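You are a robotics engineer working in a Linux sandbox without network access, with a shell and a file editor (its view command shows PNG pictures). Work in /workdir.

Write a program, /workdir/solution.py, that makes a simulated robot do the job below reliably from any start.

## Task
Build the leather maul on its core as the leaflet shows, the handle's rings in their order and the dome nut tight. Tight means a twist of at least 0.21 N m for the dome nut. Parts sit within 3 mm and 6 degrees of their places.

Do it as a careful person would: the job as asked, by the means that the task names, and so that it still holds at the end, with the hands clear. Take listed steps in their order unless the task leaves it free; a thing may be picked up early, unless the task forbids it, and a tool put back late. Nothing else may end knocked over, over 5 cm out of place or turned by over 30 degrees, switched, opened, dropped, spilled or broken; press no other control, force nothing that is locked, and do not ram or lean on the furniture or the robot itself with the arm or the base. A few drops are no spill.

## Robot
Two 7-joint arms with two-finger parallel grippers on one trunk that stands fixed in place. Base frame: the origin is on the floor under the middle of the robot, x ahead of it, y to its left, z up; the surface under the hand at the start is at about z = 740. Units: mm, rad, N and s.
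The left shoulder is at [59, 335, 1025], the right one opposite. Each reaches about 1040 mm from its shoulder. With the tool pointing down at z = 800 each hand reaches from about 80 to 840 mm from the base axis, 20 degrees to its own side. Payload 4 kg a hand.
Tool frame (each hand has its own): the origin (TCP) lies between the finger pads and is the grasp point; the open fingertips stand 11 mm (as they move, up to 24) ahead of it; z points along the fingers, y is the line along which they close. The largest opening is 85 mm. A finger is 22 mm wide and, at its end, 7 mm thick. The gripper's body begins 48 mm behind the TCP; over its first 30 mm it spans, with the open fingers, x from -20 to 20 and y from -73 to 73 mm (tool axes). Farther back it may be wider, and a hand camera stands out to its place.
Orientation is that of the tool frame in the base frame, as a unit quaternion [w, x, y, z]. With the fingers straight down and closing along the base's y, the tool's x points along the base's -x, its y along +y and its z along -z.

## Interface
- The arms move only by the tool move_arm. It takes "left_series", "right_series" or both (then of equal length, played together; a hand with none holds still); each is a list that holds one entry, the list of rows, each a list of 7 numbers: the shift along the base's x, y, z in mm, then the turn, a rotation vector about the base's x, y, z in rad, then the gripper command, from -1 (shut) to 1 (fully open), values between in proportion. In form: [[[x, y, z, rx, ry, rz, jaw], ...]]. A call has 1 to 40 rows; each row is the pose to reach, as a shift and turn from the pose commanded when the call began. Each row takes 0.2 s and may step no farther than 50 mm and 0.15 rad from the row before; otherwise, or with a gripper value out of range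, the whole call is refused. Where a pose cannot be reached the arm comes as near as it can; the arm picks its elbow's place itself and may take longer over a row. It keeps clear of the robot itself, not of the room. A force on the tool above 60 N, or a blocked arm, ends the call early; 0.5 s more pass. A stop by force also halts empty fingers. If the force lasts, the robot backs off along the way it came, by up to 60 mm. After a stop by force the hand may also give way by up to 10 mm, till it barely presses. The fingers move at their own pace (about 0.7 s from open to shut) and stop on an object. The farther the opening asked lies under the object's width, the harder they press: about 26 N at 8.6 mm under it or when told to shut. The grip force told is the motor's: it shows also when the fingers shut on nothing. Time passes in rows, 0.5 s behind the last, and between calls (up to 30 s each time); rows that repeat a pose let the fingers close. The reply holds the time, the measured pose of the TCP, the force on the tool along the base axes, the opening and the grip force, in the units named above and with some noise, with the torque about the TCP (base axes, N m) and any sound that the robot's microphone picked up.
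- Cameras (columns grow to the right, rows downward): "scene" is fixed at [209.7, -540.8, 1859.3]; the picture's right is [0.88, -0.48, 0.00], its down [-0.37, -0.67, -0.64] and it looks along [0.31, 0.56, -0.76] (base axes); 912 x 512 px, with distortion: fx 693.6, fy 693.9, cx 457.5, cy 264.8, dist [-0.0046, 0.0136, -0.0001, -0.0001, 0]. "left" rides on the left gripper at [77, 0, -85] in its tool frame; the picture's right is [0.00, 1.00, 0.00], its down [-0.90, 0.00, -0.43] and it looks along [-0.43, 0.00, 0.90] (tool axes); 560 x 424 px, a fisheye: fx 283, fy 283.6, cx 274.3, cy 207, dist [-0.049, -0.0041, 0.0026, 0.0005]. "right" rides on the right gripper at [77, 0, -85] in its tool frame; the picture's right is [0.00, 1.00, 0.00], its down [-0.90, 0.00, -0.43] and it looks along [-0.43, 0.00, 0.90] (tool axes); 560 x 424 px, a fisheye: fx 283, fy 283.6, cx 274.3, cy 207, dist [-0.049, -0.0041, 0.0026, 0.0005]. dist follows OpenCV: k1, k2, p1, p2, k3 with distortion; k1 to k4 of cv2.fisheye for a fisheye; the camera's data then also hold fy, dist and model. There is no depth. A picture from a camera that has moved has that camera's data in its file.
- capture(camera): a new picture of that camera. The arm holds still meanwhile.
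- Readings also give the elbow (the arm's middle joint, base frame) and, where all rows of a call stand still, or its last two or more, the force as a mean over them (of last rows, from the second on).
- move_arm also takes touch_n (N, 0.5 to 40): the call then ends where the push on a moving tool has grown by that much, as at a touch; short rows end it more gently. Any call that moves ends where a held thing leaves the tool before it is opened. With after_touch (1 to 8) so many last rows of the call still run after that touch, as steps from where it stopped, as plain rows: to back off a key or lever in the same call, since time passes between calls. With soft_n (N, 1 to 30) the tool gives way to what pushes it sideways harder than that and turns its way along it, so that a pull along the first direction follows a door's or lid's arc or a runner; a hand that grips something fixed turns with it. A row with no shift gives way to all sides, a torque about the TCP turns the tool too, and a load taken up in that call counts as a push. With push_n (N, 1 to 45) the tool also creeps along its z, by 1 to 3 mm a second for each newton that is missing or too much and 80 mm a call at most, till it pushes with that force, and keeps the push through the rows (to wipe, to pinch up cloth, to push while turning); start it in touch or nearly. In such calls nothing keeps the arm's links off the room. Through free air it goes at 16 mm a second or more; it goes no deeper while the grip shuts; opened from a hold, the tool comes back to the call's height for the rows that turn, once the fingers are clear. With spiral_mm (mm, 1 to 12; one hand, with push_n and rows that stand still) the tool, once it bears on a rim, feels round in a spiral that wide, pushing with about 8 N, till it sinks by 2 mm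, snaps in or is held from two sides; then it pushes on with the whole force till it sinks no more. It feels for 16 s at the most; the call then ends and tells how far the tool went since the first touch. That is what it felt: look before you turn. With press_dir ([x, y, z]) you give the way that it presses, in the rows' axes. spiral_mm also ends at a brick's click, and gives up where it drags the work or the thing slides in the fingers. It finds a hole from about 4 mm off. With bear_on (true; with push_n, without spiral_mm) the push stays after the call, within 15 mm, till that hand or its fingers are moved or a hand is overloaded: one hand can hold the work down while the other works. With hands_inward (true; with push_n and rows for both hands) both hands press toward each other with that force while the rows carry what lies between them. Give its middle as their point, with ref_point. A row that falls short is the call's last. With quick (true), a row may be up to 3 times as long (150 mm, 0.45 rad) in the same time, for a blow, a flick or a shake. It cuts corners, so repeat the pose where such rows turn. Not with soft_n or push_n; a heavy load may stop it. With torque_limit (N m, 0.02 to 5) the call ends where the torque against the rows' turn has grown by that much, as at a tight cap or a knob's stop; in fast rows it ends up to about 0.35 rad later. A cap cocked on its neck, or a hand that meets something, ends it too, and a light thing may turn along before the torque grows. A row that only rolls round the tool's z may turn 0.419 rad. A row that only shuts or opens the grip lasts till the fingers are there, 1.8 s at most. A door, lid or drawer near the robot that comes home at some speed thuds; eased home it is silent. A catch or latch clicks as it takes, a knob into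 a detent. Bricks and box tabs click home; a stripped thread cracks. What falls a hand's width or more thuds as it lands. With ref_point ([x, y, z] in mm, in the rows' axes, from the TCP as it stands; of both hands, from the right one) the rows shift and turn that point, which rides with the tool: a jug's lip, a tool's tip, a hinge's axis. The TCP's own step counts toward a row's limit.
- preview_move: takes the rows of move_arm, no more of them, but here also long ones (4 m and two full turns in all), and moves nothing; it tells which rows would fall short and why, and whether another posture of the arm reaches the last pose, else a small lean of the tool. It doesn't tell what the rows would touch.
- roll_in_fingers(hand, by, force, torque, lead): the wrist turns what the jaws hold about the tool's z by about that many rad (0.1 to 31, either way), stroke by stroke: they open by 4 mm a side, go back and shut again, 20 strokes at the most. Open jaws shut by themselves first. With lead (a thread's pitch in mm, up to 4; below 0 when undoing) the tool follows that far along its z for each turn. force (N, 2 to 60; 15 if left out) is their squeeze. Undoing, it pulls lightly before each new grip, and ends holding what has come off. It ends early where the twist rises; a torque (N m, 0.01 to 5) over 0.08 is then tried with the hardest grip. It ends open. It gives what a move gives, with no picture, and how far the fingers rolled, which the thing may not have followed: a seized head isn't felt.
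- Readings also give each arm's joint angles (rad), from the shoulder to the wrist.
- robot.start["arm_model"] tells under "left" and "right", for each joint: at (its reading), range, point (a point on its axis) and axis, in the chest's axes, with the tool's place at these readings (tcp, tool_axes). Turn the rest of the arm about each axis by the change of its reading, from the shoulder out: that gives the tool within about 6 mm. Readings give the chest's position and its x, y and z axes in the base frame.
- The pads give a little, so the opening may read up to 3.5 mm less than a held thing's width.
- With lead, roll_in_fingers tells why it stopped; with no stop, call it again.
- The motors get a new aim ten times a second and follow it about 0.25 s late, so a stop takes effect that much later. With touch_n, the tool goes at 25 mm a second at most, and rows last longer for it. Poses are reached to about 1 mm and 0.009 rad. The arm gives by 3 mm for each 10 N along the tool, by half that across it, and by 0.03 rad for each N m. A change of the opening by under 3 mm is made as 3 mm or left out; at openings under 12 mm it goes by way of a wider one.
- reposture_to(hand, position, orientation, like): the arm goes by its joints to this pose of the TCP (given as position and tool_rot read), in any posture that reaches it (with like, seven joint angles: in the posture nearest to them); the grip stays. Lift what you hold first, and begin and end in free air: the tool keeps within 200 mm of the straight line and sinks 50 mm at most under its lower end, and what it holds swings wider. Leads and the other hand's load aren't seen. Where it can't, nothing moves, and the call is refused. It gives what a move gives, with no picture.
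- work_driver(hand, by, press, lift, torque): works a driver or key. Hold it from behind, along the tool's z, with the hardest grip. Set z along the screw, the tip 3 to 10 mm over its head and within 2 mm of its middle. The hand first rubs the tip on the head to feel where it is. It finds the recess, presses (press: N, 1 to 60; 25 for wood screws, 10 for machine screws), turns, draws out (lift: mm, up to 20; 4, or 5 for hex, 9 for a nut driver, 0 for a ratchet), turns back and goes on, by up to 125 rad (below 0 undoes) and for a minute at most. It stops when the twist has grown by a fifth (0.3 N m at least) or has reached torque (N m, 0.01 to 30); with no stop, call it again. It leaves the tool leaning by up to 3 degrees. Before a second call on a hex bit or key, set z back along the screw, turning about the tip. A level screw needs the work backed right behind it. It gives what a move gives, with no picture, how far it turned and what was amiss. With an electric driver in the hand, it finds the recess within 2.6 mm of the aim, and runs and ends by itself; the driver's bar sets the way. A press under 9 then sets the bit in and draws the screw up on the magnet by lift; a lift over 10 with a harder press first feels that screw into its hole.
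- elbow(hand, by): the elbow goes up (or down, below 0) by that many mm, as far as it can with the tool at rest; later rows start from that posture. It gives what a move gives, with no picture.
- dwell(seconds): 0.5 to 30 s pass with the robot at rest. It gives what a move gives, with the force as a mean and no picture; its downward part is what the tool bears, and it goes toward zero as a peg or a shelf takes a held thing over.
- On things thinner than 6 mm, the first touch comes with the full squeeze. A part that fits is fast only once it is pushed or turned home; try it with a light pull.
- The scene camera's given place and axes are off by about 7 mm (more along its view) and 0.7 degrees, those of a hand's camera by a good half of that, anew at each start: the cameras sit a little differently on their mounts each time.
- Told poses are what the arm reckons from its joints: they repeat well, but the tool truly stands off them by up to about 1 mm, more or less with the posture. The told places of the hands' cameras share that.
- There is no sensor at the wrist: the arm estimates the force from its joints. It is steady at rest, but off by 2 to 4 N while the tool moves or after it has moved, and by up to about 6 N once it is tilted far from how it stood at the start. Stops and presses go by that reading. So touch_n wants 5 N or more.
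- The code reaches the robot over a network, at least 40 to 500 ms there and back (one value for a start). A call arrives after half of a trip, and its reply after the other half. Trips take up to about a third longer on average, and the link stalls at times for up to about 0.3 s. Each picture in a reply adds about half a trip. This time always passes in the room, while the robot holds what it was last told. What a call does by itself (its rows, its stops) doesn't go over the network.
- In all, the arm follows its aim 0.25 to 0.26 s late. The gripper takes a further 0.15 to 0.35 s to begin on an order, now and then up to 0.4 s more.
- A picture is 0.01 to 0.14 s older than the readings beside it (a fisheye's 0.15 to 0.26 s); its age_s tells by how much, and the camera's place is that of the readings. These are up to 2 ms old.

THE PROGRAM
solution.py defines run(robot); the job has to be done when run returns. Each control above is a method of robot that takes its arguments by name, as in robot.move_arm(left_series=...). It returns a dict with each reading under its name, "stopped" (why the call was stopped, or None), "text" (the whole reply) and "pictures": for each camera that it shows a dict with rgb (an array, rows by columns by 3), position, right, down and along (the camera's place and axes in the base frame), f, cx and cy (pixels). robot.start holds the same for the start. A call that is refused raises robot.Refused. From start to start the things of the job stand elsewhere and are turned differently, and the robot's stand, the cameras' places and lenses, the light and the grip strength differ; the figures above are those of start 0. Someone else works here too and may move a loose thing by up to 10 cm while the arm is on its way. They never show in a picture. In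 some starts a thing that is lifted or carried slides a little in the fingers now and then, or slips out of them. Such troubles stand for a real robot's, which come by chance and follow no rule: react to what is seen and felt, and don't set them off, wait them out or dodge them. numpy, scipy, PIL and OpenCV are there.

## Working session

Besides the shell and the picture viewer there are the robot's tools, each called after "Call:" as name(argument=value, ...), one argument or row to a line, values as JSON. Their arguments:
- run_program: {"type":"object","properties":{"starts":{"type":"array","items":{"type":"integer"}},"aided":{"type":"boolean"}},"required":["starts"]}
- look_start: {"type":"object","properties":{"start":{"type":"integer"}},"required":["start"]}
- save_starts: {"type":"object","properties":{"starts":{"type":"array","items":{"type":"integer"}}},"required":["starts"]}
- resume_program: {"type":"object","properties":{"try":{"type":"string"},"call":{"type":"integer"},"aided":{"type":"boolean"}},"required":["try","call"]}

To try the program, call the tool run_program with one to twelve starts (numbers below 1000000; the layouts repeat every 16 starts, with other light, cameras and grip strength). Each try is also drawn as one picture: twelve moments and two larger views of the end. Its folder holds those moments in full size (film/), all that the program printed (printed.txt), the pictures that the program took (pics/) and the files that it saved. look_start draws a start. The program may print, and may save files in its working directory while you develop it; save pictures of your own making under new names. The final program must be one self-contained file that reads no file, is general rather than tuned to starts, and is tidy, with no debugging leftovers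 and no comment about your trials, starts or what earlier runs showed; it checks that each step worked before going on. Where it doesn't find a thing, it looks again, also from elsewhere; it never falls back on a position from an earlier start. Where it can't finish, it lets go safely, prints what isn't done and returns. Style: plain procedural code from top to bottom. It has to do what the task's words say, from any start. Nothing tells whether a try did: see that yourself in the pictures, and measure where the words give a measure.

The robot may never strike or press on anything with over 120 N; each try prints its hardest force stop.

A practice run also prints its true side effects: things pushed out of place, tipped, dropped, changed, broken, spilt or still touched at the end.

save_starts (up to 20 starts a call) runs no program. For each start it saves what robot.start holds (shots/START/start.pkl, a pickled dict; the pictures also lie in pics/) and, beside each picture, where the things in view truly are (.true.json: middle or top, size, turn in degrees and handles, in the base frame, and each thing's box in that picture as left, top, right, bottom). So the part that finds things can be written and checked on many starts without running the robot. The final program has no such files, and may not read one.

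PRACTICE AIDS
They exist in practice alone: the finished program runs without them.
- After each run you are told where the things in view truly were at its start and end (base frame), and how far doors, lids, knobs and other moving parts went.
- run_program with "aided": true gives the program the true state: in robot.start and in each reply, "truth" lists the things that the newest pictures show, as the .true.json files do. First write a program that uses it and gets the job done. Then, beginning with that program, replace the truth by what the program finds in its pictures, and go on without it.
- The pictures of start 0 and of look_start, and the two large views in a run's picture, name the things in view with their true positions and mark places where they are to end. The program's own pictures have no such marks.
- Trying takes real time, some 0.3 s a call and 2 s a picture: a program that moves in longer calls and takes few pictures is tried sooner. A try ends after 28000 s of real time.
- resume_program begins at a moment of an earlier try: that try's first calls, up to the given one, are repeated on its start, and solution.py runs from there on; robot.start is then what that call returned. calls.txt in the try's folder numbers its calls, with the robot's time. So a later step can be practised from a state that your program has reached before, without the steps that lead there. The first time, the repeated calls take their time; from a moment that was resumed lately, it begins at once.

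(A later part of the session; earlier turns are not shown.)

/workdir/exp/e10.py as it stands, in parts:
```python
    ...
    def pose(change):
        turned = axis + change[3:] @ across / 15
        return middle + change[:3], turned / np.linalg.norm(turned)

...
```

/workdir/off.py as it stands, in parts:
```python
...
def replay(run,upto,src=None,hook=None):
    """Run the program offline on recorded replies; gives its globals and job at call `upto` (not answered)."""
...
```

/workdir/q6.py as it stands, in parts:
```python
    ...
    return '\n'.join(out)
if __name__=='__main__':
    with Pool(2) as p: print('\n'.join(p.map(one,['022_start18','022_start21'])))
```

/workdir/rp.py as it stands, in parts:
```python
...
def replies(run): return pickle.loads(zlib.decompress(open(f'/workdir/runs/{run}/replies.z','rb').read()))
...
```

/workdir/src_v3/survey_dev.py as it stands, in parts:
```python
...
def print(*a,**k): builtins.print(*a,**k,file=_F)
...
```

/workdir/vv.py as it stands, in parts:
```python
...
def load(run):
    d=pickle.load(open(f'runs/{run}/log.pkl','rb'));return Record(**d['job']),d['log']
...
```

```bash
cd /workdir; cat src/f_work.py
```

```text
# ---------------------------------------------------------------- looking round

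def look(job):
    arm = job.arm
    view = make_view(job.robot.capture(camera=arm.hand)["pictures"][arm.hand], job.mount)
    view.hidden = hand_shadow(view, arm.position, arm.rotation, arm.opening)
    return view


def look_round(job, stations, **how):
    """Pictures from over these places (back, left, camera height), shifted after each mishap."""
    shift = 40 * direction(100 * job.mishaps) * (job.mishaps > 0)
    views = []
    for back, left, height in np.array(stations) + shift:
        if go_and_look(job, bench_point(job, back, left), height, **how):
            views.append(look(job))
            tend_elbow(job)
    return views


def look_closely(job, point):
    """A picture from over a point, as near as the hand can get; or None."""
    return look(job) if go_and_look(job, point, 230) or go_and_look(job, point, 340) else None


def loose(job, kind):
    return [part for part in job.parts if part.kind == kind]


def missing(job, kind):
    return len(loose(job, kind)) < ORDER[len(job.built):].count(kind)


def list_parts(job, views):
    """Note the standing parts that the pictures show, as many of each kind as there should be."""
    spots = [spot for view in views for spot in spot_parts(job, view, bench_point(job, 0, 0), 290)]
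    job.parts = []
    for part in gather(spots):
        if missing(job, part.kind) and stands_upright(job, views, part):
            job.parts.append(part)


def inspect(job, kind, point, views):
    """Look at a place from three sides, and note the part if it has fallen there."""
    close = [look_closely(job, point + 45 * direction(job.way + 120 * side)) for side in range(3)]
    close = showing(job, [view for view in close if view], point)
    if not close:
        return
    _, middle, axis = best_outline(job, close, kind, point, 15)
    middle, axis = refine_outline(close + showing(job, views, point), kind, middle, axis)
    NOTE('inspect', kind, middle, axis, len(close), fallen_merit(job, close, kind, middle, axis))
    if fallen_merit(job, close, kind, middle, axis) > 0.35:
        if kind != "nut" or abs(axis[2]) > 0.8:  # here the outline does not tell top from bottom
            axis = axis * np.sign(axis[2]) * (-1 if kind == "nut" and shows_bore(close, middle) else 1)
        rise = middle[2] - half_height(kind, axis) - job.top
        job.parts.append(make_part(kind, middle, axis, rise * (rise > 8), fallen=True))


def survey(job):
    """Look over the bench for the parts, standing or fallen."""
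    job.arm.gap = 85.0
    views = look_round(job, STATIONS)
    list_parts(job, views)
    if any(missing(job, kind) for kind in SIZE):
        views += look_round(job, OUTPOSTS)
        list_parts(job, views)
    for kind in SIZE:
        for point in search_bench(job, views, kind)[:3] if missing(job, kind) else []:
            if missing(job, kind):
                inspect(job, kind, point, views)


def find_workplace(job):
    """Find the mat, and with it roughly the core.  Gives both arms, the nearer one first."""
    robot = job.robot
    arms = [make_arm(robot.start, hand) for hand in ("left", "right")]
    views = [make_view(picture) for picture in robot.start["pictures"].values()]
    for _ in range(3):
        middle, heading, _ = find_mat(views, (500, 0), 700, np.arange(-90, 90, 3), 8)
        middle, job.heading, share = find_mat(views, middle, 30, heading + np.arange(-4, 4.1, 0.5), 3)
        if share > 0.3:
            job.core = (middle - MAT_MIDDLE * direction(job.heading))[:2]
            return sorted(arms, key=lambda arm: np.linalg.norm(arm.points[0, :2] - job.core))
        for arm in arms:
            move(job, arm.pose + [-30, 0, 40, 0, 0], arm=arm)
            move(job, [*arm.pose[:3], outward(arm, arm.position), arm.pose[4] + 10], arm=arm)
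        views += [make_view(robot.capture(camera=name)["pictures"][name])
                  for name in robot.start["pictures"]]
    raise Trouble("the maul's mat is not to be seen")


def get_ready(job):
    """Calibrate the hand's camera, and find the core, the leaflet and the parts."""
    views = look_round(job, STATIONS)
    views += look_round(job, [(70, 0, 350)], turns=(0, 20), lean=0)
    views += look_round(job, [(0, 70, 350)], turns=(90, 70), lean=0)
    views += look_round(job, [(0, -60, 350)], turns=(-60, -40), lean=0)
    views += look_round(job, [(0, 40, 370), (0, -40, 370)])
    if len(views) < 3:
        raise Mishap("the hand does not get over the mat")
    mat = flat_grid(bench_point(job, MAT_MIDDLE, 0), job.heading, (150, 190), 4, job.top)
    job.mat_colour = np.median(np.vstack([rgb[seen] for rgb, seen in
                                          (colours_at(view, mat) for view in views)]), axis=0)
    job.leaflet = find_leaflet(job, views)
    fit_mount(job, views)
    views = [make_view(view.picture, job.mount, view.hidden) for view in views]
    job.first_views, job.leaflet = views, find_leaflet(job, views)
    list_parts(job, views)
    job.way = choose_way(job)
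    job.tip = find_tip(job)


def choose_way(job):
    """The hand's heading at the core: the one that leaves the joints the most room."""
    arm, best = job.arm, []
    for turn in (20, 40, 0, 60, -20, 80):
        heading = outward(arm, job.core) + turn
        high, low = (np.array([*bench_point(job, 0, 0, up), heading, LEAN]) for up in (310, 105))
        _, margin, _ = rehearse(job, arm, high, upright_posture(arm, high), low[None, None], arm.gap)
        best.append((min(margin[0], 0.25), -len(best), heading))
    return max(best)[2]


def find_tip(job):
    """The middle of the core's tip, from four sides, as the hand sees it when it works there."""
    tip = bench_point(job, 0, 0, TIP_HEIGHT)
    found = []
    for side in range(4):
        camera = tip + 28 * direction(job.way + 90 * side) + 148 * UP
        go_to(job, np.array([*camera - tool_axes(job.way, LEAN) @ CAMERA, job.way, LEAN]))
        centre, fit = find_disc(look(job), tip, TIP_RADIUS, 4)
        NOTE('tip', side, centre - tip, fit)
        if fit > 0.4:
            found.append(centre)
    if len(found) < 2:
        raise Mishap("the core's tip is not to be seen")
    return np.mean(found, axis=0)


# ---------------------------------------------------------------- picking up and putting down

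def working_lean(kind):
    return 0 if kind == "nut" else LEAN


def holds(job, grip):
    return -4.5 < job.arm.opening - grip.width < 2


def check_hold(job):
    if not holds(job, job.held):
        raise Mishap(f"the {job.held.kind} part has slipped")


def forget_held(job):
    job.arm.load, job.held = NO_LOAD, None


def let_go(job):
    work_fingers(job, max(job.held.gap, job.arm.opening + 8))
    forget_held(job)


def sight_part(job, part, view):
    """Note where a close picture shows a standing part, and any newcomer beside it."""
    there = False
    for spot in spot_parts(job, view, part.place, 80) if view else []:
        if spot.kind == part.kind and np.linalg.norm((spot.place - part.place)[:2]) < 10:
            part.place, there = spot.place, True
        elif spot.fit > 0.6 and all(np.linalg.norm((spot.place - other.place)[:2]) > 15
                                    for other in job.parts):
            job.parts.append(make_part(spot.kind, spot.place))
    if not there:
        raise Mishap(f"the {part.kind} part is not where it was")


def hover_over(job, part, plan):
    """Bring the open fingers over a part, and make sure of its place."""
    pose, route = plan
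    if part.fallen:
        travel(job, route)
    elif pose[4] >= 0:
        travel(job, route)
        sight_part(job, part, look(job))
    else:  # leaning back, the hand hides the part from its camera
        sight_part(job, part, look_closely(job, part.place))
        go_to(job, raised(pose, HOVER))


def grasp(job, part, plan):
    """Pick a part up to the hover height."""
    arm, (heading, lean) = job.arm, plan[0][3:]
    grip = grip_on(part, heading, lean)
    arm.gap = grip.gap
    hover_over(job, part, plan)
    pose = rest_pose(job, grip, part, heading)
    if hand_room(job, pose[None], arm.gap, part)[0] < 0:
        raise Mishap(f"there is no room for the fingers round the {part.kind} part")
    move(job, raised(pose, HOVER - 15), step=15)
    move(job, pose, step=5, touch_n=10)
    if arm.position[2] > pose[2] + (8 if part.fallen else 3):
        raise Mishap(f"the fingers did not get down round the {part.kind} part")
    work_fingers(job, 0)
    if not holds(job, grip):
        work_fingers(job, max(grip.gap, arm.opening + 8))
        raise Mishap(f"the fingers missed the {part.kind} part")
    middle = np.array([*part.place[:2], job.top + part.rise + half_height(part.kind, part.axis)])
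    grip.middle = (middle - arm.position) @ arm.rotation * [1, 0, 1]
    radius, height = SIZE[part.kind]
    arm.load = np.array([[*grip.middle + along * height * grip.axis, radius + 3]
                         for along in (-0.3, 0, 0.3)])
    job.parts, job.held = [other for other in job.parts if other is not part], grip
    move(job, raised(pose, HOVER), step=15)
    check_hold(job)


def free_place(job, lean):
    """Where to set the held part down so that the hand can take it again as it needs to."""
    grip = Record(**vars(job.held) | {"lean": lean})
    places = np.array([bench_point(job, back, left) for back in range(-180, 120, 30)
                       for left in range(-180, 181, 30) if np.hypot(back, left) > 115])
    room = [min([np.linalg.norm((place - part.place)[:2]) for part in job.parts] + [90])
            for place in places]
    reach = np.linalg.norm((places - job.arm.points[0])[:, :2], axis=1)
    way = np.linalg.norm((places - job.arm.position)[:, :2], axis=1)
    for index in np.argsort(abs(reach - 560) / 5 + way / 20 - room)[:20]:
        part = make_part(grip.kind, places[index])
        poses = [rest_pose(job, grip, part, heading) for heading in headings_at(job, part)]
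        plan = plan_reach(job, np.array(poses), part, grip.gap)
        if plan and plan_grasp(job, part, [working_lean(grip.kind)]):
            return part, plan
    raise Mishap("there is no free place on the mat")


def put_down(job, lean=None):
    """Set the held part on a free place of the mat."""
    part, (pose, route) = free_place(job, job.held.lean if lean is None else lean)
    travel(job, route)
    move(job, raised(pose, 25), step=10, touch_n=10)
    move(job, raised(pose, -1), step=3, touch_n=7)
    still_held = job.arm.opening > 5
    let_go(job)
    move(job, raised(pose, HOVER), step=15)
    if not still_held:
        raise Mishap(f"the {part.kind} part has slipped")
    part.reachable = True
    job.parts.append(part)


def rescue_fallen(job):
    """Bring the parts that have fallen back to the open mat, and stand them up."""
    for _ in range(4):
        plans = ((part, plan_rescue(job, part)) for part in job.parts if part.fallen)
        part, plan = next(((part, plan) for part, plan in plans if plan), (None, None))
        if not plan:
            return
        grasp(job, part, plan)
        put_down(job, righting_lean(job.held))
        survey(job)


def pick_up(job, kind):
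    for leans in ([working_lean(kind)], GRASPS):
        for part in loose(job, kind):
            plan = not part.fallen and plan_grasp(job, part, leans)
            if plan:
                return grasp(job, part, plan)
    raise Mishap(f"the {kind} part is " + ("out of reach" if loose(job, kind) else "not to be seen"))


def fetch(job, kind):
    """Get a part of this kind into the hand, with the lean that its fitting needs."""
    for _ in range(3):
        pick_up(job, kind)
        if job.held.lean == working_lean(kind):
            return
        put_down(job)
    raise Mishap(f"the {kind} part cannot be taken the right way")


def clear_round_core(job):
    """Move aside the parts that the growing stack would put out of the hand's reach."""
    finished = Record(**vars(job) | {"built": ORDER[:-1]})
    for part in list(job.parts):
        near = np.linalg.norm(part.place[:2] - job.core) < 115
        if near and not (part.fallen or part.reachable) and part.kind != "head":
            finished.parts = job.parts
            part.reachable = bool(plan_grasp(finished, part, GRASPS))
            plan = None if part.reachable else plan_grasp(job, part, [LEAN, *GRASPS])
            if plan:
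                grasp(job, part, plan)
                put_down(job)


# ---------------------------------------------------------------- threading a part on

def seat(job):
    """The height of the top of the stack."""
    return job.top + FLANGE_HEIGHT + sum(SIZE[kind][1] for kind in job.built)


def held_foot(job):
    """Where the middle of the held part's underside is."""
    return job.arm.position + job.arm.rotation @ job.held.middle - SIZE[job.held.kind][1] / 2 * UP


def foot_pose(job, point):
    """The pose at the core that brings the held part's underside to a point."""
    grip = job.held
    middle = point + SIZE[grip.kind][1] / 2 * UP
    return np.array([*middle - tool_axes(job.way, grip.lean) @ grip.middle, job.way, grip.lean])


def measure_in_hand(job):
    """See by its outline and its hole where the held part sits between the fingers."""
    kind, view = job.held.kind, look(job)
    view.hidden = None
    guess = held_foot(job) + RIM_HEIGHT[kind] * UP
    found = [find_disc(view, guess, SIZE[kind][0], 8)]
    if kind != "nut":
        centre, fit = found[0]
        found.append(find_disc(view, *((centre, HOLE_RADIUS, 3) if fit > 0.4 else (guess, HOLE_RADIUS, 8))))
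    weights = [max(fit - 0.35, 0) ** 2 for _, fit in found]
    NOTE('in hand', kind, *[(np.array([direction(job.way), direction(job.way + 90)]) @ (c - guess), round(float(f), 2)) for c, f in found])
    if sum(weights):
        centre = np.average([centre for centre, _ in found], axis=0, weights=weights)
        job.held.middle = job.held.middle + (centre - guess) @ job.arm.rotation


def bring_over_tip(job):
    """Bring the held part's hole just over the core's tip."""
    go_to(job, foot_pose(job, job.tip + 14 * UP - 60 * direction(job.way)))
    check_hold(job)
    measure_in_hand(job)
    move(job, foot_pose(job, job.tip + 14 * UP), step=15)
    move(job, raised(job.arm.pose, -4) + [*(job.tip - held_foot(job))[:2], 0, 0, 0], step=4)
    NOTE('aim error', held_foot(job) - job.tip)
    check_hold(job)


def lower(job, height, step, touch):
    """Lower the held part's underside to a height.  False if it bears on something before."""
    move(job, raised(job.arm.pose, height - held_foot(job)[2]), step=step, touch_n=touch)
    NOTE('lowered to', held_foot(job) - job.tip, 'wanted', height - job.tip[2], 'gap', job.arm.opening)
    return held_foot(job)[2] < height + 2


def feel_for_hole(job):
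    arm = job.arm
    if arm.opening > 5:
        send(job, arm, [[0, 0, 0, 0, 0, 0, jaw(arm.gap)]] * 2, push_n=8, spiral_mm=4,
             press_dir=[0, 0, -1])
        adopt_reading(arm)
    NOTE('after spiral', held_foot(job) - job.tip, 'gap', job.arm.opening)


def tops_stack(job, kind):
    """Whether a look from the side shows a part of this kind in the next place on the stack."""
    top = np.array([*job.tip[:2], seat(job) + SIZE[kind][1]])
    for side in np.array([180, 120, 240]) + 15 * np.sin(job.mishaps):
        if go_and_look(job, top + 130 * direction(job.way + side), 390):
            view = look(job)
            centre, fit = find_disc(view, top, SIZE[kind][0], 8)
            misfit = mismatch(job, view, centre, SIZE[kind][0] + 0.3)[kind]
            NOTE('on stack', side, centre - top, fit, misfit)
            if fit > 0.3 and np.linalg.norm(centre - top) < 3.5 and misfit < 16:
                return True
    return False


def thread_on(job):
    """Lead the held part over the thread and down the core to its seat, and let go."""
    arm, kind = job.arm, job.held.kind
    past = job.tip[2] - THREAD_LENGTH - 10
    for _ in range(3):
        if held_foot(job)[2] > past + 2 and not lower(job, past, 1.5, 7):
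            feel_for_hole(job)
    if held_foot(job)[2] > past + 4 and arm.opening > 5:
        raise Mishap(f"the {kind} part does not go on the core")
    lowest = max(seat(job), job.tip[2] - BRACKET_CLEAR + (held_foot(job) - arm.position)[2])
    for _ in range(2):
        if held_foot(job)[2] > lowest + 2.5 and arm.opening > 5:
            lower(job, lowest + 0.5, 5, 12)
    job.led_down = holds(job, job.held)
    let_go(job)
    move(job, raised(arm.pose, job.tip[2] + 45 - arm.pose[2]), step=25)
    if not tops_stack(job, kind):
        raise Mishap(f"the {kind} part is not to be seen on the stack")
```

```bash
cd /workdir; cat r3.py; cat off.py; ls runs | tail -12; timeout 500 python r3.py 030_start40 2>&1 | tail -60
```

```text
from off import *
import glob
rows=[]
for run in sys.argv[1:]:
    def hook(G,st):
        m=G['move']
        def w(job,pose,*a,**k):
            arm=k.get('arm') or job.arm
            if arm is job.arm and job.tip is not None:
                _,_,j=G['rehearse'](job,arm,arm.pose,arm.joints,np.array(pose,float)[None,None],arm.gap)
                def wall(j): c,r=G['arm_spheres'](arm,j,arm.gap);return (G['WALL']-G['on_bench'](job,c[0])[1]-r)[-7:].min()
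                p0=arm.pose.copy();w0=wall(arm.joints[None]);l0=G['elbow_lean'](arm,arm.joints)
                out=m(job,pose,*a,**k)
                w1=wall(arm.joints[None])
                if w1<30 and abs(w1-w0)>3 and w1<w0: print(run,st['n'],'wall before %.0f predicted %.0f true %.0f'%(w0,wall(j),w1),'lean %.0f %.0f'%(l0,G['elbow_lean'](arm,arm.joints)),p0,np.array(pose),round(G['outward'](arm,pose)))
                return out
            return m(job,pose,*a,**k)
        G['move']=w
    replay(run,10000,hook=hook)
import pickle,zlib,sys,numpy as np
class Stop(BaseException): pass
def replay(run,upto,src=None,hook=None):
    """Run the program offline on recorded replies; gives its globals and job at call `upto` (not answered)."""
    R=pickle.loads(zlib.decompress(open(f'/workdir/runs/{run}/replies.z','rb').read()))
    s=open(src or f'/workdir/runs/{run}/solution.py').read().split('# ---- dev hooks')[0]
    G={'NOTE':lambda *a:None};exec(s,G);st={'n':0,'calls':[None]}
    class Rb:
        start=R[0]
        class Refused(Exception): pass
        def __getattr__(s,name):
            def call(**k):
                st['n']+=1;st['calls'].append((name,k))
                if st['n']>=upto: raise Stop()
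                assert R[st['n']][0]==name,(st['n'],name,R[st['n']][0])
                return R[st['n']][1]
            return call
    fw=G['find_workplace']
    def w(job): st['job']=job;return fw(job)
    G['find_workplace']=w
    if hook: hook(G,st)
    try: G['run'](Rb())
    except Stop: pass
    return G,st['job'],st,R
np.set_printoptions(precision=1,suppress=True,linewidth=200)
028_start45
028_start46
028_start47
029_start44
030_start40
030_start44
030_start48
030_start49
030_start50
030_start51
030_start52
030_start53
030_start40 67 wall before 88 predicted 65 true 29 lean -2 50 [ 471.5  159.1 1091.    -1.    24. ] [730.8 198.5 987.9 -71.3  24. ] -11
030_start40 121 wall before 106 predicted 50 true -21 lean -30 68 [ 471.5  159.1 1021.    -1.    24. ] [634.8 262.6 837.2 -67.   24. ] -7
The maul is built and its nut is tight.
```

```bash
cd /workdir; cat sm.sh dg.sh; sh sm.sh 030 2>&1 | cut -c1-220 | head -80
```

```text
date; for r in runs/$1_*; do echo == $r $(cat $r/printed.txt); grep -h "MISHAP\|END\|REFUSED\|inspect\|SOUND\|limit" $r/dbg.txt | cut -c1-130; echo twists $(grep -h "roll_in_fingers.*'by': 1," $r/dbg.txt | grep -o "'torque': [0-9.]*" | cut -d' ' -f2) spirals $(grep -c "after spiral" $r/dbg.txt); done
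# usage: dg.sh run [lines]
grep -h "DROPPED\|MISHAP\|inspect\|TRUE\|bore\|END\|nut on\|REFUSED\|SET\|cannot\|FINAL\|TROUBLE\|> grasp\|> put" runs/$1/dbg.txt | sed 's/np.float32//g; s/array//g' | cut -c1-125 | awk '{k=$0; sub(/^\[[0-9]+ [0-9]+s\] /,"",k); if(!(k in seen)){seen[k]=1; print}}' | head -${2:-50}
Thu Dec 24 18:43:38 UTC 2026
== runs/030_start40 The maul is built and its nut is tight.
[128 272s] MISHAP the fingers missed the brown part
[266 748s] END built 12 mishaps 1 wall (-21, 121) real s 1217
twists 0.32 spirals 6
== runs/030_start44 The maul is built and its nut is tight.
[257 798s] END built 12 mishaps 0 wall (28, 1) real s 1535
twists 0.32 0.32 0.32 0.28 0.28 0.25 0.25 0.23 spirals 3
== runs/030_start48 The maul is built and its nut is tight.
[268 725s] END built 12 mishaps 0 wall (-19, 1) real s 1088
twists 0.32 spirals 1
== runs/030_start49 The maul is built and its nut is tight.
[130 277s] MISHAP the fingers missed the brown part
[275 774s] END built 12 mishaps 1 wall (0, 1) real s 1225
twists 0.32 spirals 5
== runs/030_start50 The maul is built and its nut is tight.
[269 821s] END built 12 mishaps 0 wall (51, 1) real s 1324
twists 0.32 0.32 spirals 8
== runs/030_start51 The maul is built and its nut is tight.
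[113 264s] MISHAP the beige part has slipped
[201 458s] MISHAP the red part has slipped
[289 897s] END built 12 mishaps 2 wall (43, 248) real s 1333
twists 0.32 0.32 0.32 0.28 spirals 4
== runs/030_start52 The maul is built and its nut is tight.
[259 763s] END built 12 mishaps 0 wall (55, 8) real s 1194
twists 0.32 0.32 spirals 8
== runs/030_start53 The maul is built and its nut is tight.
[257 544s] MISHAP the nut part has slipped
[295 822s] END built 12 mishaps 1 wall (26, 84) real s 1314
twists 0.32 spirals 4
```

```bash
cd /workdir; cat > r4.py <<'EOF'
from off import *
run=sys.argv[1];lo,hi=int(sys.argv[2]),int(sys.argv[3])
def hook(G,st):
    m=G['move']
    def w(job,pose,*a,**k):
        arm=k.get('arm') or job.arm
        if lo<=st['n']<=hi:
            _,_,j=G['rehearse'](job,arm,arm.pose,arm.joints,np.array(pose,float)[None,None],arm.gap)
            def wall(j): c,r=G['arm_spheres'](arm,j,arm.gap);return (G['WALL']-G['on_bench'](job,c[0])[1]-r)[-7:]
            j0=arm.joints.copy();p0=arm.pose.copy()
            out=m(job,pose,*a,**k)
            np.set_printoptions(precision=2)
            print(st['n'],p0,'->',np.array(pose));print('  j0  ',j0);print('  pred',j[0],wall(j).round());print('  true',arm.joints,wall(arm.joints[None]).round(), G['forward'](arm,arm.joints[None])[2][0,3].round())
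            return out
        return m(job,pose,*a,**k)
    G['move']=w
G,job,st,R=replay(run,hi+3,hook=hook)
print(job.core,job.heading,job.arm.hand,job.arm.limits)
EOF
python r4.py 030_start40 118 130; sed -n '/^\[11[0-9] /,/^\[14[0-9] /p' runs/030_start40/dbg.txt | cut -c1-260 | head -40; ls runs/030_start40 runs/030_start40/film
```

```text
119 [ 633.4   169.5  1012.3     4.51   23.78] -> [ 471.49  159.08 1021.04   -0.99   24.  ]
  j0   [ 0.74  0.49  0.61  1.48 -0.2   0.85 -0.23]
  pred [ 1.15  0.13  0.7   1.93  0.14  0.74 -0.54] [106. 117. 127. 167. 207. 237. 267.]
  true [ 1.13  0.13  0.67  1.93  0.16  0.74 -0.55] [106. 116. 127. 167. 207. 238. 268.] [  91.  282. 1442.]
121 [ 471.49  159.08 1021.04   -0.99   24.  ] -> [634.78 262.56 837.18 -66.96  24.  ]
  j0   [ 1.13  0.13  0.67  1.93  0.16  0.74 -0.55]
  pred [-0.06  0.77  0.06  1.53 -0.63  0.82  1.7 ] [76. 66. 56. 60. 63. 56. 50.]
  true [-0.31  0.81 -0.38  1.51 -0.18  0.72  1.36] [ 45.  12. -21.   2.  25.  38.  51.] [ 347.  429. 1316.]
123 [636.2  262.1  837.6  -66.91  24.14] -> [634.78 262.56 837.18 -66.96  24.  ]
  j0   [-0.01  0.77  0.14  1.52 -0.69  0.85  1.74]
  pred [-0.01  0.77  0.14  1.53 -0.69  0.85  1.74] [82. 76. 70. 70. 70. 60. 50.]
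  true [-0.01  0.76  0.14  1.54 -0.69  0.84  1.74] [82. 77. 71. 71. 72. 62. 52.] [ 352.  337. 1328.]
125 [634.78 262.56 837.18 -66.96  24.  ] -> [635.17 262.74 822.18 -66.96  24.  ]
  j0   [-0.01  0.76  0.14  1.54 -0.69  0.84  1.74]
  pred [-0.02  0.79  0.13  1.54 -0.7   0.82  1.77] [81. 74. 68. 68. 68. 59. 49.]
  true [-0.02  0.79  0.13  1.54 -0.7   0.81  1.76] [81. 74. 68. 69. 69. 60. 50.] [ 359.  340. 1321.]
126 [635.17 262.74 822.18 -66.96  24.  ] -> [635.17 262.74 767.18 -66.96  24.  ]
  j0   [-0.02  0.79  0.13  1.54 -0.7   0.81  1.76]
  pred [-0.05  0.89  0.08  1.56 -0.75  0.71  1.85] [77. 67. 58. 61. 64. 57. 49.]
  true [-0.05  0.89  0.07  1.56 -0.74  0.7   1.84] [76. 67. 57. 60. 64. 57. 51.] [ 386.  351. 1291.]
129 [635.17 262.74 767.18 -66.96  24.  ] -> [635.17 262.74 816.5  -66.96  24.  ]
  j0   [-0.05  0.89  0.07  1.56 -0.74  0.7   1.84]
  pred [-0.03  0.8   0.11  1.54 -0.7   0.8   1.77] [79. 72. 64. 65. 67. 58. 49.]
  true [-0.02  0.8   0.13  1.55 -0.71  0.8   1.77] [81. 74. 68. 69. 69. 60. 51.] [ 362.  340. 1318.]
130 [635.17 262.74 816.5  -66.96  24.  ] -> [ 476.08  306.21 1031.04   18.41   24.  ]
  j0   [-0.02  0.8   0.13  1.55 -0.71  0.8   1.77]
  pred [ 1.18  0.03  1.02  1.98  0.23  0.78 -0.63] [ 93.  93.  92. 115. 137. 149. 161.]
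  true [ 1.59  0.22  1.65  1.99 -0.14  0.78 -0.23] [128. 153. 178. 178. 179. 170. 161.] [  70.  231. 1434.]
[636.96 168.12] 0.0 left [[-3.05  3.05]
 [-2.2   2.2 ]
 [-3.05  3.05]
 [ 0.03  2.53]
 [-3.05  3.05]
 [-2.04  2.04]
 [-3.05  3.05]]
[111 231s] in hand beige (array([ 0. , -1.5]), 0.42) (array([-0.31, -1.42]), 1.0)
[113 234s] aim error [-0.34  0.18  9.39]
[114 239s]     move_arm {'touch_n': 7} | stopped in row 19 (left hand): the force on the tool changed by as much as was asked; the commanded pose now lies on the row's line, as far along as the tool got F [0.3, -1.1, 0.1] gap 31.6 z [634.1, 169.6, 982.7]
[114 239s] lowered to [  0.01   0.18 -11.61] wanted -22.0 gap 31.6
[115 249s]     move_arm {'push_n': 8, 'spiral_mm': 4, 'press_dir': [0, 0, -1]} | the left tool went since the first touch: [-0.7, -1.1, -80.2] F [0.6, 1.2, -0.3] gap 31.6 z [633.5, 168.6, 902.8]
[115 249s] after spiral [ -0.69  -0.56 -91.53] gap 31.6
[116 250s] lowered to [ -0.63  -0.76 -95.4 ] wanted -96.0 gap 31.6
[120 256s] on stack 180.0 [0.04 0.09 0.  ] 0.83 0.35
[120 256s] > grasp ('brown', array([635.99, 259.7 , 752.01])) [634.78 262.56 767.18 -66.96  24.  ]
[128 272s] MISHAP the fingers missed the brown part
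[128 272s] > get_clear
[129 274s] > survey
[140 290s] bore [-0.42 -0.42 -1.11 -0.59]
runs/030_start40:
calls.txt
dbg.txt
film
film.png
log.pkl
pics
printed.txt
replies.z
solution.py

runs/030_start40/film:
00_0s.png
01_30s.png
02_63s.png
03_99s.png
04_125s.png
05_158s.png
06_200s.png
07_252s.png
08_314s.png
09_421s.png
10_568s.png
11_748s.png
```

```bash
cd /workdir; cat > r5.py <<'EOF'
import pickle,zlib,sys,numpy as np
run=sys.argv[1];lo,hi=int(sys.argv[2]),int(sys.argv[3]);key=sys.argv[4]
R=pickle.loads(zlib.decompress(open(f'runs/{run}/replies.z','rb').read()))
for n in range(lo,hi):
    nm,r=R[n]
    t=r.get('truth')
    out=[]
    if t:
        it=t if isinstance(t,list) else t.get('things',t)
        for x in (it if isinstance(it,list) else it.values()):
            s=str(x)
            if key in s: out.append(s[:110])
    print(n,nm,r.get('time'),r.get('left_finger_gap'),r.get('right_finger_gap'),out)
EOF
python r5.py 030_start40 119 142 brown | cut -c1-330; python r5.py 030_start49 122 140 brown | cut -c1-330
```

```text
119 move_arm 255.8 47.6 85.0 ["{'name': 'brown leather ring', 'centre': [637.0, 261.0, 746.0], 'size': [35.0, 35.0, 12.0], 'yaw': -167.0, 'ti", "{'name': 'brown leather ring', 'centre': [715.0, 358.0, 746.0], 'size': [35.0, 35.0, 12.0], 'yaw': 138.0, 'til"]
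120 capture None None None ["{'name': 'brown leather ring', 'centre': [637.0, 261.0, 746.0], 'size': [35.0, 35.0, 12.0], 'yaw': -167.0, 'ti", "{'name': 'brown leather ring', 'centre': [715.0, 358.0, 746.0], 'size': [35.0, 35.0, 12.0], 'yaw': 138.0, 'til"]
121 move_arm 259.3 50.7 85.0 ["{'name': 'brown leather ring', 'centre': [637.0, 261.0, 746.0], 'size': [35.0, 35.0, 12.0], 'yaw': -167.0, 'ti", "{'name': 'brown leather ring', 'centre': [715.0, 358.0, 746.0], 'size': [35.0, 35.0, 12.0], 'yaw': 138.0, 'til"]
122 reposture_to 261.7 50.7 85.0 ["{'name': 'brown leather ring', 'centre': [637.0, 261.0, 746.0], 'size': [35.0, 35.0, 12.0], 'yaw': -167.0, 'ti", "{'name': 'brown leather ring', 'centre': [715.0, 358.0, 746.0], 'size': [35.0, 35.0, 12.0], 'yaw': 138.0, 'til"]
123 move_arm 262.7 50.7 85.0 ["{'name': 'brown leather ring', 'centre': [637.0, 261.0, 746.0], 'size': [35.0, 35.0, 12.0], 'yaw': -167.0, 'ti", "{'name': 'brown leather ring', 'centre': [715.0, 358.0, 746.0], 'size': [35.0, 35.0, 12.0], 'yaw': 138.0, 'til"]
124 capture None None None ["{'name': 'brown leather ring', 'centre': [637.0, 261.0, 746.0], 'size': [35.0, 35.0, 12.0], 'yaw': -167.0, 'ti", "{'name': 'brown leather ring', 'centre': [715.0, 358.0, 746.0], 'size': [35.0, 35.0, 12.0], 'yaw': 138.0, 'til"]
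125 move_arm 264.1 50.7 85.0 ["{'name': 'brown leather ring', 'centre': [637.0, 261.0, 746.0], 'size': [35.0, 35.0, 12.0], 'yaw': -167.0, 'ti", "{'name': 'brown leather ring', 'centre': [715.0, 358.0, 746.0], 'size': [35.0, 35.0, 12.0], 'yaw': 138.0, 'til"]
126 move_arm 267.1 50.7 85.0 ["{'name': 'brown leather ring', 'centre': [715.0, 276.0, 746.0], 'size': [35.0, 35.0, 12.0], 'yaw': -170.0, 'ti", "{'name': 'brown leather ring', 'centre': [715.0, 358.0, 746.0], 'size': [35.0, 35.0, 12.0], 'yaw': 138.0, 'til"]
127 move_arm 269.6 0.0 85.0 ["{'name': 'brown leather ring', 'centre': [715.0, 276.0, 746.0], 'size': [35.0, 35.0, 12.0], 'yaw': -170.0, 'ti", "{'name': 'brown leather ring', 'centre': [715.0, 358.0, 746.0], 'size': [35.0, 35.0, 12.0], 'yaw': 138.0, 'til"]
128 move_arm 271.8 50.7 85.0 ["{'name': 'brown leather ring', 'centre': [715.0, 276.0, 746.0], 'size': [35.0, 35.0, 12.0], 'yaw': -170.0, 'ti", "{'name': 'brown leather ring', 'centre': [715.0, 358.0, 746.0], 'size': [35.0, 35.0, 12.0], 'yaw': 138.0, 'til"]
129 move_arm 273.6 50.7 85.0 ["{'name': 'brown leather ring', 'centre': [715.0, 276.0, 746.0], 'size': [35.0, 35.0, 12.0], 'yaw': -170.0, 'ti", "{'name': 'brown leather ring', 'centre': [715.0, 358.0, 746.0], 'size': [35.0, 35.0, 12.0], 'yaw': 138.0, 'til"]
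130 move_arm 277.3 84.6 85.0 ["{'name': 'brown leather ring', 'centre': [715.0, 276.0, 746.0], 'size': [35.0, 35.0, 12.0], 'yaw': -170.0, 'ti", "{'name': 'brown leather ring', 'centre': [715.0, 358.0, 746.0], 'size': [35.0, 35.0, 12.0], 'yaw': 138.0, 'til"]
131 capture None None None ["{'name': 'brown leather ring', 'centre': [715.0, 276.0, 746.0], 'size': [35.0, 35.0, 12.0], 'yaw': -170.0, 'ti", "{'name': 'brown leather ring', 'centre': [715.0, 358.0, 746.0], 'size': [35.0, 35.0, 12.0], 'yaw': 138.0, 'til"]
132 reposture_to 279.7 84.6 85.0 ["{'name': 'brown leather ring', 'centre': [715.0, 276.0, 746.0], 'size': [35.0, 35.0, 12.0], 'yaw': -170.0, 'ti", "{'name': 'brown leather ring', 'centre': [715.0, 358.0, 746.0], 'size': [35.0, 35.0, 12.0], 'yaw': 138.0, 'til"]
133 move_arm 281.9 84.6 85.0 ["{'name': 'brown leather ring', 'centre': [715.0, 276.0, 746.0], 'size': [35.0, 35.0, 12.0], 'yaw': -170.0, 'ti", "{'name': 'brown leather ring', 'centre': [715.0, 358.0, 746.0], 'size': [35.0, 35.0, 12.0], 'yaw': 138.0, 'til"]
134 capture None None None ["{'name': 'brown leather ring', 'centre': [715.0, 276.0, 746.0], 'size': [35.0, 35.0, 12.0], 'yaw': -170.0, 'ti", "{'name': 'brown leather ring', 'centre': [715.0, 358.0, 746.0], 'size': [35.0, 35.0, 12.0], 'yaw': 138.0, 'til"]
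135 move_arm 284.2 84.6 85.0 ["{'name': 'brown leather ring', 'centre': [715.0, 276.0, 746.0], 'size': [35.0, 35.0, 12.0], 'yaw': -170.0, 'ti", "{'name': 'brown leather ring', 'centre': [715.0, 358.0, 746.0], 'size': [35.0, 35.0, 12.0], 'yaw': 138.0, 'til"]
136 move_arm 285.1 84.6 85.0 ["{'name': 'brown leather ring', 'centre': [715.0, 276.0, 746.0], 'size': [35.0, 35.0, 12.0], 'yaw': -170.0, 'ti", "{'name': 'brown leather ring', 'centre': [715.0, 358.0, 746.0], 'size': [35.0, 35.0, 12.0], 'yaw': 138.0, 'til"]
137 capture None None None ["{'name': 'brown leather ring', 'centre': [715.0, 276.0, 746.0], 'size': [35.0, 35.0, 12.0], 'yaw': -170.0, 'ti", "{'name': 'brown leather ring', 'centre': [715.0, 358.0, 746.0], 'size': [35.0, 35.0, 12.0], 'yaw': 138.0, 'til"]
138 reposture_to 287.3 84.6 85.0 ["{'name': 'brown leather ring', 'centre': [715.0, 276.0, 746.0], 'size': [35.0, 35.0, 12.0], 'yaw': -170.0, 'ti", "{'name': 'brown leather ring', 'centre': [715.0, 358.0, 746.0], 'size': [35.0, 35.0, 12.0], 'yaw': 138.0, 'til"]
139 move_arm 289.7 84.6 85.0 ["{'name': 'brown leather ring', 'centre': [715.0, 276.0, 746.0], 'size': [35.0, 35.0, 12.0], 'yaw': -170.0, 'ti", "{'name': 'brown leather ring', 'centre': [715.0, 358.0, 746.0], 'size': [35.0, 35.0, 12.0], 'yaw': 138.0, 'til"]
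140 capture None None None ["{'name': 'brown leather ring', 'centre': [715.0, 276.0, 746.0], 'size': [35.0, 35.0, 12.0], 'yaw': -170.0, 'ti", "{'name': 'brown leather ring', 'centre': [715.0, 358.0, 746.0], 'size': [35.0, 35.0, 12.0], 'yaw': 138.0, 'til"]
141 move_arm 293.2 50.7 85.0 ["{'name': 'brown leather ring', 'centre': [715.0, 276.0, 746.0], 'size': [35.0, 35.0, 12.0], 'yaw': -170.0, 'ti", "{'name': 'brown leather ring', 'centre': [715.0, 358.0, 746.0], 'size': [35.0, 35.0, 12.0], 'yaw': 138.0, 'til"]
122 move_arm 262.4 47.5 85.1 ["{'name': 'brown leather ring', 'centre': [429.0, -66.0, 746.0], 'size': [35.0, 35.0, 12.0], 'yaw': -43.0, 'til", "{'name': 'brown leather ring', 'centre': [519.0, 297.0, 746.0], 'size': [35.0, 35.0, 12.0], 'yaw': -91.0, 'til"]
123 move_arm 264.4 47.5 85.1 ["{'name': 'brown leather ring', 'centre': [429.0, -66.0, 746.0], 'size': [35.0, 35.0, 12.0], 'yaw': -43.0, 'til", "{'name': 'brown leather ring', 'centre': [519.0, 297.0, 746.0], 'size': [35.0, 35.0, 12.0], 'yaw': -91.0, 'til"]
124 capture None None None ["{'name': 'brown leather ring', 'centre': [429.0, -66.0, 746.0], 'size': [35.0, 35.0, 12.0], 'yaw': -43.0, 'til", "{'name': 'brown leather ring', 'centre': [519.0, 297.0, 746.0], 'size': [35.0, 35.0, 12.0], 'yaw': -91.0, 'til"]
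125 move_arm 268.0 50.9 85.1 ["{'name': 'brown leather ring', 'centre': [429.0, -66.0, 746.0], 'size': [35.0, 35.0, 12.0], 'yaw': -43.0, 'til", "{'name': 'brown leather ring', 'centre': [519.0, 297.0, 746.0], 'size': [35.0, 35.0, 12.0], 'yaw': -91.0, 'til"]
126 capture None None None ["{'name': 'brown leather ring', 'centre': [429.0, -66.0, 746.0], 'size': [35.0, 35.0, 12.0], 'yaw': -43.0, 'til", "{'name': 'brown leather ring', 'centre': [519.0, 297.0, 746.0], 'size': [35.0, 35.0, 12.0], 'yaw': -91.0, 'til"]
127 move_arm 269.6 50.9 85.1 ["{'name': 'brown leather ring', 'centre': [429.0, -66.0, 746.0], 'size': [35.0, 35.0, 12.0], 'yaw': -43.0, 'til", "{'name': 'brown leather ring', 'centre': [519.0, 297.0, 746.0], 'size': [35.0, 35.0, 12.0], 'yaw': -91.0, 'til"]
128 move_arm 272.6 50.9 85.1 ["{'name': 'brown leather ring', 'centre': [429.0, -66.0, 746.0], 'size': [35.0, 35.0, 12.0], 'yaw': -43.0, 'til", "{'name': 'brown leather ring', 'centre': [536.0, 357.0, 746.0], 'size': [35.0, 35.0, 12.0], 'yaw': -91.0, 'til"]
129 move_arm 274.6 0.0 85.1 ["{'name': 'brown leather ring', 'centre': [429.0, -66.0, 746.0], 'size': [35.0, 35.0, 12.0], 'yaw': -43.0, 'til", "{'name': 'brown leather ring', 'centre': [536.0, 357.0, 746.0], 'size': [35.0, 35.0, 12.0], 'yaw': -91.0, 'til"]
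130 move_arm 276.6 51.3 85.1 ["{'name': 'brown leather ring', 'centre': [429.0, -66.0, 746.0], 'size': [35.0, 35.0, 12.0], 'yaw': -43.0, 'til", "{'name': 'brown leather ring', 'centre': [536.0, 357.0, 746.0], 'size': [35.0, 35.0, 12.0], 'yaw': -91.0, 'til"]
131 move_arm 278.4 51.3 85.1 ["{'name': 'brown leather ring', 'centre': [429.0, -66.0, 746.0], 'size': [35.0, 35.0, 12.0], 'yaw': -43.0, 'til", "{'name': 'brown leather ring', 'centre': [536.0, 357.0, 746.0], 'size': [35.0, 35.0, 12.0], 'yaw': -91.0, 'til"]
132 reposture_to 279.9 50.9 85.1 ["{'name': 'brown leather ring', 'centre': [429.0, -66.0, 746.0], 'size': [35.0, 35.0, 12.0], 'yaw': -43.0, 'til", "{'name': 'brown leather ring', 'centre': [536.0, 357.0, 746.0], 'size': [35.0, 35.0, 12.0], 'yaw': -91.0, 'til"]
133 move_arm 282.7 84.7 85.1 ["{'name': 'brown leather ring', 'centre': [429.0, -66.0, 746.0], 'size': [35.0, 35.0, 12.0], 'yaw': -43.0, 'til", "{'name': 'brown leather ring', 'centre': [536.0, 357.0, 746.0], 'size': [35.0, 35.0, 12.0], 'yaw': -91.0, 'til"]
134 capture None None None ["{'name': 'brown leather ring', 'centre': [429.0, -66.0, 746.0], 'size': [35.0, 35.0, 12.0], 'yaw': -43.0, 'til", "{'name': 'brown leather ring', 'centre': [536.0, 357.0, 746.0], 'size': [35.0, 35.0, 12.0], 'yaw': -91.0, 'til"]
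135 reposture_to 286.3 84.7 85.1 ["{'name': 'brown leather ring', 'centre': [429.0, -66.0, 746.0], 'size': [35.0, 35.0, 12.0], 'yaw': -43.0, 'til", "{'name': 'brown leather ring', 'centre': [536.0, 357.0, 746.0], 'size': [35.0, 35.0, 12.0], 'yaw': -91.0, 'til"]
136 move_arm 288.6 85.1 85.1 ["{'name': 'brown leather ring', 'centre': [429.0, -66.0, 746.0], 'size': [35.0, 35.0, 12.0], 'yaw': -43.0, 'til", "{'name': 'brown leather ring', 'centre': [536.0, 357.0, 746.0], 'size': [35.0, 35.0, 12.0], 'yaw': -91.0, 'til"]
137 capture None None None ["{'name': 'brown leather ring', 'centre': [429.0, -66.0, 746.0], 'size': [35.0, 35.0, 12.0], 'yaw': -43.0, 'til", "{'name': 'brown leather ring', 'centre': [536.0, 357.0, 746.0], 'size': [35.0, 35.0, 12.0], 'yaw': -91.0, 'til"]
138 reposture_to 294.9 85.1 85.1 ["{'name': 'brown leather ring', 'centre': [429.0, -66.0, 746.0], 'size': [35.0, 35.0, 12.0], 'yaw': -43.0, 'til", "{'name': 'brown leather ring', 'centre': [536.0, 357.0, 746.0], 'size': [35.0, 35.0, 12.0], 'yaw': -91.0, 'til"]
139 move_arm 296.9 84.7 85.1 ["{'name': 'brown leather ring', 'centre': [429.0, -66.0, 746.0], 'size': [35.0, 35.0, 12.0], 'yaw': -43.0, 'til", "{'name': 'brown leather ring', 'centre': [536.0, 357.0, 746.0], 'size': [35.0, 35.0, 12.0], 'yaw': -91.0, 'til"]
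```

```bash
cd /workdir; nproc; cat > r6.py <<'EOF'
from off import *
import glob,multiprocessing as mp,copy
def one(run):
    out=[]
    def hook(G,st):
        m=G['move']
        def w(job,pose,*a,**k):
            arm=k.get('arm') or job.arm
            j0=arm.joints.copy();p0=arm.pose.copy()
            r=m(job,pose,*a,**k)
            if arm is job.arm and not r and abs(np.array(pose)-p0).max()>15:
                out.append(dict(run=run,n=st['n'],hand=arm.hand,j0=j0,p0=p0,p1=np.array(pose,float),j1=arm.joints.copy(),step=k.get('step',40)))
            return r
        G['move']=w
    try: G,job,st,R=replay(run,10000,hook=hook)
    except Exception as e: print(run,e);return run,None,[]
    return run,{k:v for k,v in vars(job.arm).items()}|dict(core=job.core,heading=job.heading),out
if __name__=='__main__':
    runs=[r.split('/')[-1] for r in sorted(glob.glob('runs/02[78]_*')+glob.glob('runs/030_*'))]
    with mp.Pool(4) as p: D=p.map(one,runs)
    pickle.dump(D,open('moves.pkl','wb'));print(sum(len(d[2]) for d in D))
EOF
OMP_NUM_THREADS=1 timeout 570 python r6.py | tail -5
```

```text
2
The maul is built and its nut is tight.
The maul is built and its nut is tight.
The maul is built and its nut is tight.
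The maul is built and its nut is tight.
3256
```

```bash
cd /workdir; cat > r7.py <<'EOF'
import pickle,numpy as np,sys
from scipy.optimize import least_squares
np.set_printoptions(precision=2,suppress=True,linewidth=200)
G={'NOTE':lambda *a:None};exec(open('solution.py').read().split('# ---- dev hooks')[0],G)
Rot=G['Rotation'];fw=G['forward'];ta=G['tool_axes']
D=pickle.load(open('moves.pkl','rb'))
print([(d[0],d[1]['hand'],len(d[2])) for d in D if d[1]][:30])
arm=G['Record'](**D[0][1])
M=[m for d in D if d[1] and d[1]['hand']=='left' for m in d[2]]
# express all in the first run's arm model
j0=np.array([m['j0'] for m in M]);j1=np.array([m['j1'] for m in M])
P0=np.array([m['p0'] for m in M]);P1=np.array([m['p1'] for m in M])
big=(np.linalg.norm(P1[:,:3]-P0[:,:3],axis=1)>100)|(abs(P1[:,3]-P0[:,3])>20)
j0,j1,P0,P1=j0[big],j1[big],P0[big],P1[big];M=[m for m,b in zip(M,big) if b]
P0=P0.copy();P1=P1.copy()
t0=fw(arm,j0)[0];P1[:,:3]=fw(arm,j1)[0];P0[:,:3]=t0
rows=np.array([np.ceil(max(np.linalg.norm((m['p1']-m['p0'])[:3])/m['step'],np.hypot(*(m['p1']-m['p0'])[3:])/7,1)) for m in M])
print(len(j0))
def sim(w,pull,rest,N=10):
    j=j0.copy()
    for t in np.linspace(0,1,N+1)[1:]:
        P=P0+(P1-P0)*t;wanted=ta(P[:,3],P[:,4])
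        for a in range(2):
            tcp,tool,pts,ax=fw(arm,j)
            miss=np.hstack([(P[:,:3]-tcp)/300,Rot.from_matrix(wanted@tool.transpose(0,2,1)).as_rotvec()])
            J=np.concatenate([np.cross(ax,P[:,None,:3]-pts)/300,ax],2)
            Jw=J*w[:,None]
            sq=J.transpose(0,2,1)@Jw+1e-3*np.eye(6)
            z=(pull*(rest-j))*(rows[:,None]/N if a==0 else 0)
            j=j+z+(Jw@np.linalg.solve(sq,(miss-(z[:,None]@J)[:,0])[...,None]))[...,0]
    return j
def err(j): return np.linalg.norm(fw(arm,j)[2][:,3]-fw(arm,j1)[2][:,3],axis=1)
def show(tag,j): e=err(j);print(tag,'mean %.1f p90 %.1f p99 %.1f max %.1f'%(e.mean(),*np.percentile(e,[90,99]),e.max()),flush=True)
show('plain',sim(np.ones(7),np.zeros(7),np.zeros(7)))
f=lambda x:(fw(arm,sim(np.exp(np.r_[0,x]),np.zeros(7),np.zeros(7)))[2][:,3]-fw(arm,j1)[2][:,3]).ravel()
x=least_squares(lambda x:np.r_[f(x),x],np.zeros(6),loss='soft_l1',f_scale=10,max_nfev=12).x
print(np.exp(np.r_[0,x]));show('weights',sim(np.exp(np.r_[0,x]),np.zeros(7),np.zeros(7)))
f=lambda x:(fw(arm,sim(np.exp(np.r_[0,x[:6]]),x[6:13]/100,np.zeros(7)))[2][:,3]-fw(arm,j1)[2][:,3]).ravel()
y=least_squares(lambda x:np.r_[f(x),x],np.r_[x,np.zeros(7)],loss='soft_l1',f_scale=10,max_nfev=12).x
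print(np.exp(np.r_[0,y[:6]]),y[6:]);show('w+pull',sim(np.exp(np.r_[0,y[:6]]),y[6:]/100,np.zeros(7)))
EOF
OMP_NUM_THREADS=1 timeout 570 python r7.py
```

```text
[('027_start32', 'left', 137), ('027_start33', 'left', 130), ('027_start34', 'left', 132), ('027_start35', 'left', 135), ('027_start36', 'left', 134), ('027_start37', 'left', 176), ('027_start38', 'left', 136), ('027_start39', 'left', 132), ('028_start40', 'left', 136), ('028_start41', 'left', 129), ('028_start42', 'left', 152), ('028_start43', 'left', 129), ('028_start44', 'left', 125), ('028_start45', 'left', 121), ('028_start46', 'left', 126), ('028_start47', 'right', 136), ('030_start40', 'left', 127), ('030_start44', 'left', 132), ('030_start48', 'left', 144), ('030_start49', 'left', 135), ('030_start50', 'left', 130), ('030_start51', 'left', 141), ('030_start52', 'left', 123), ('030_start53', 'left', 158)]
1394
plain mean 3.3 p90 5.5 p99 39.0 max 85.0
[1.   1.24 0.81 0.4  0.8  0.62 0.8 ]
weights mean 3.4 p90 5.7 p99 32.6 max 80.6
[1.   1.13 0.82 0.54 0.8  0.63 0.8 ] [-0.66  3.14  0.78  2.85 -0.59 -0.58  0.96]
w+pull mean 3.3 p90 5.5 p99 31.2 max 82.4
```

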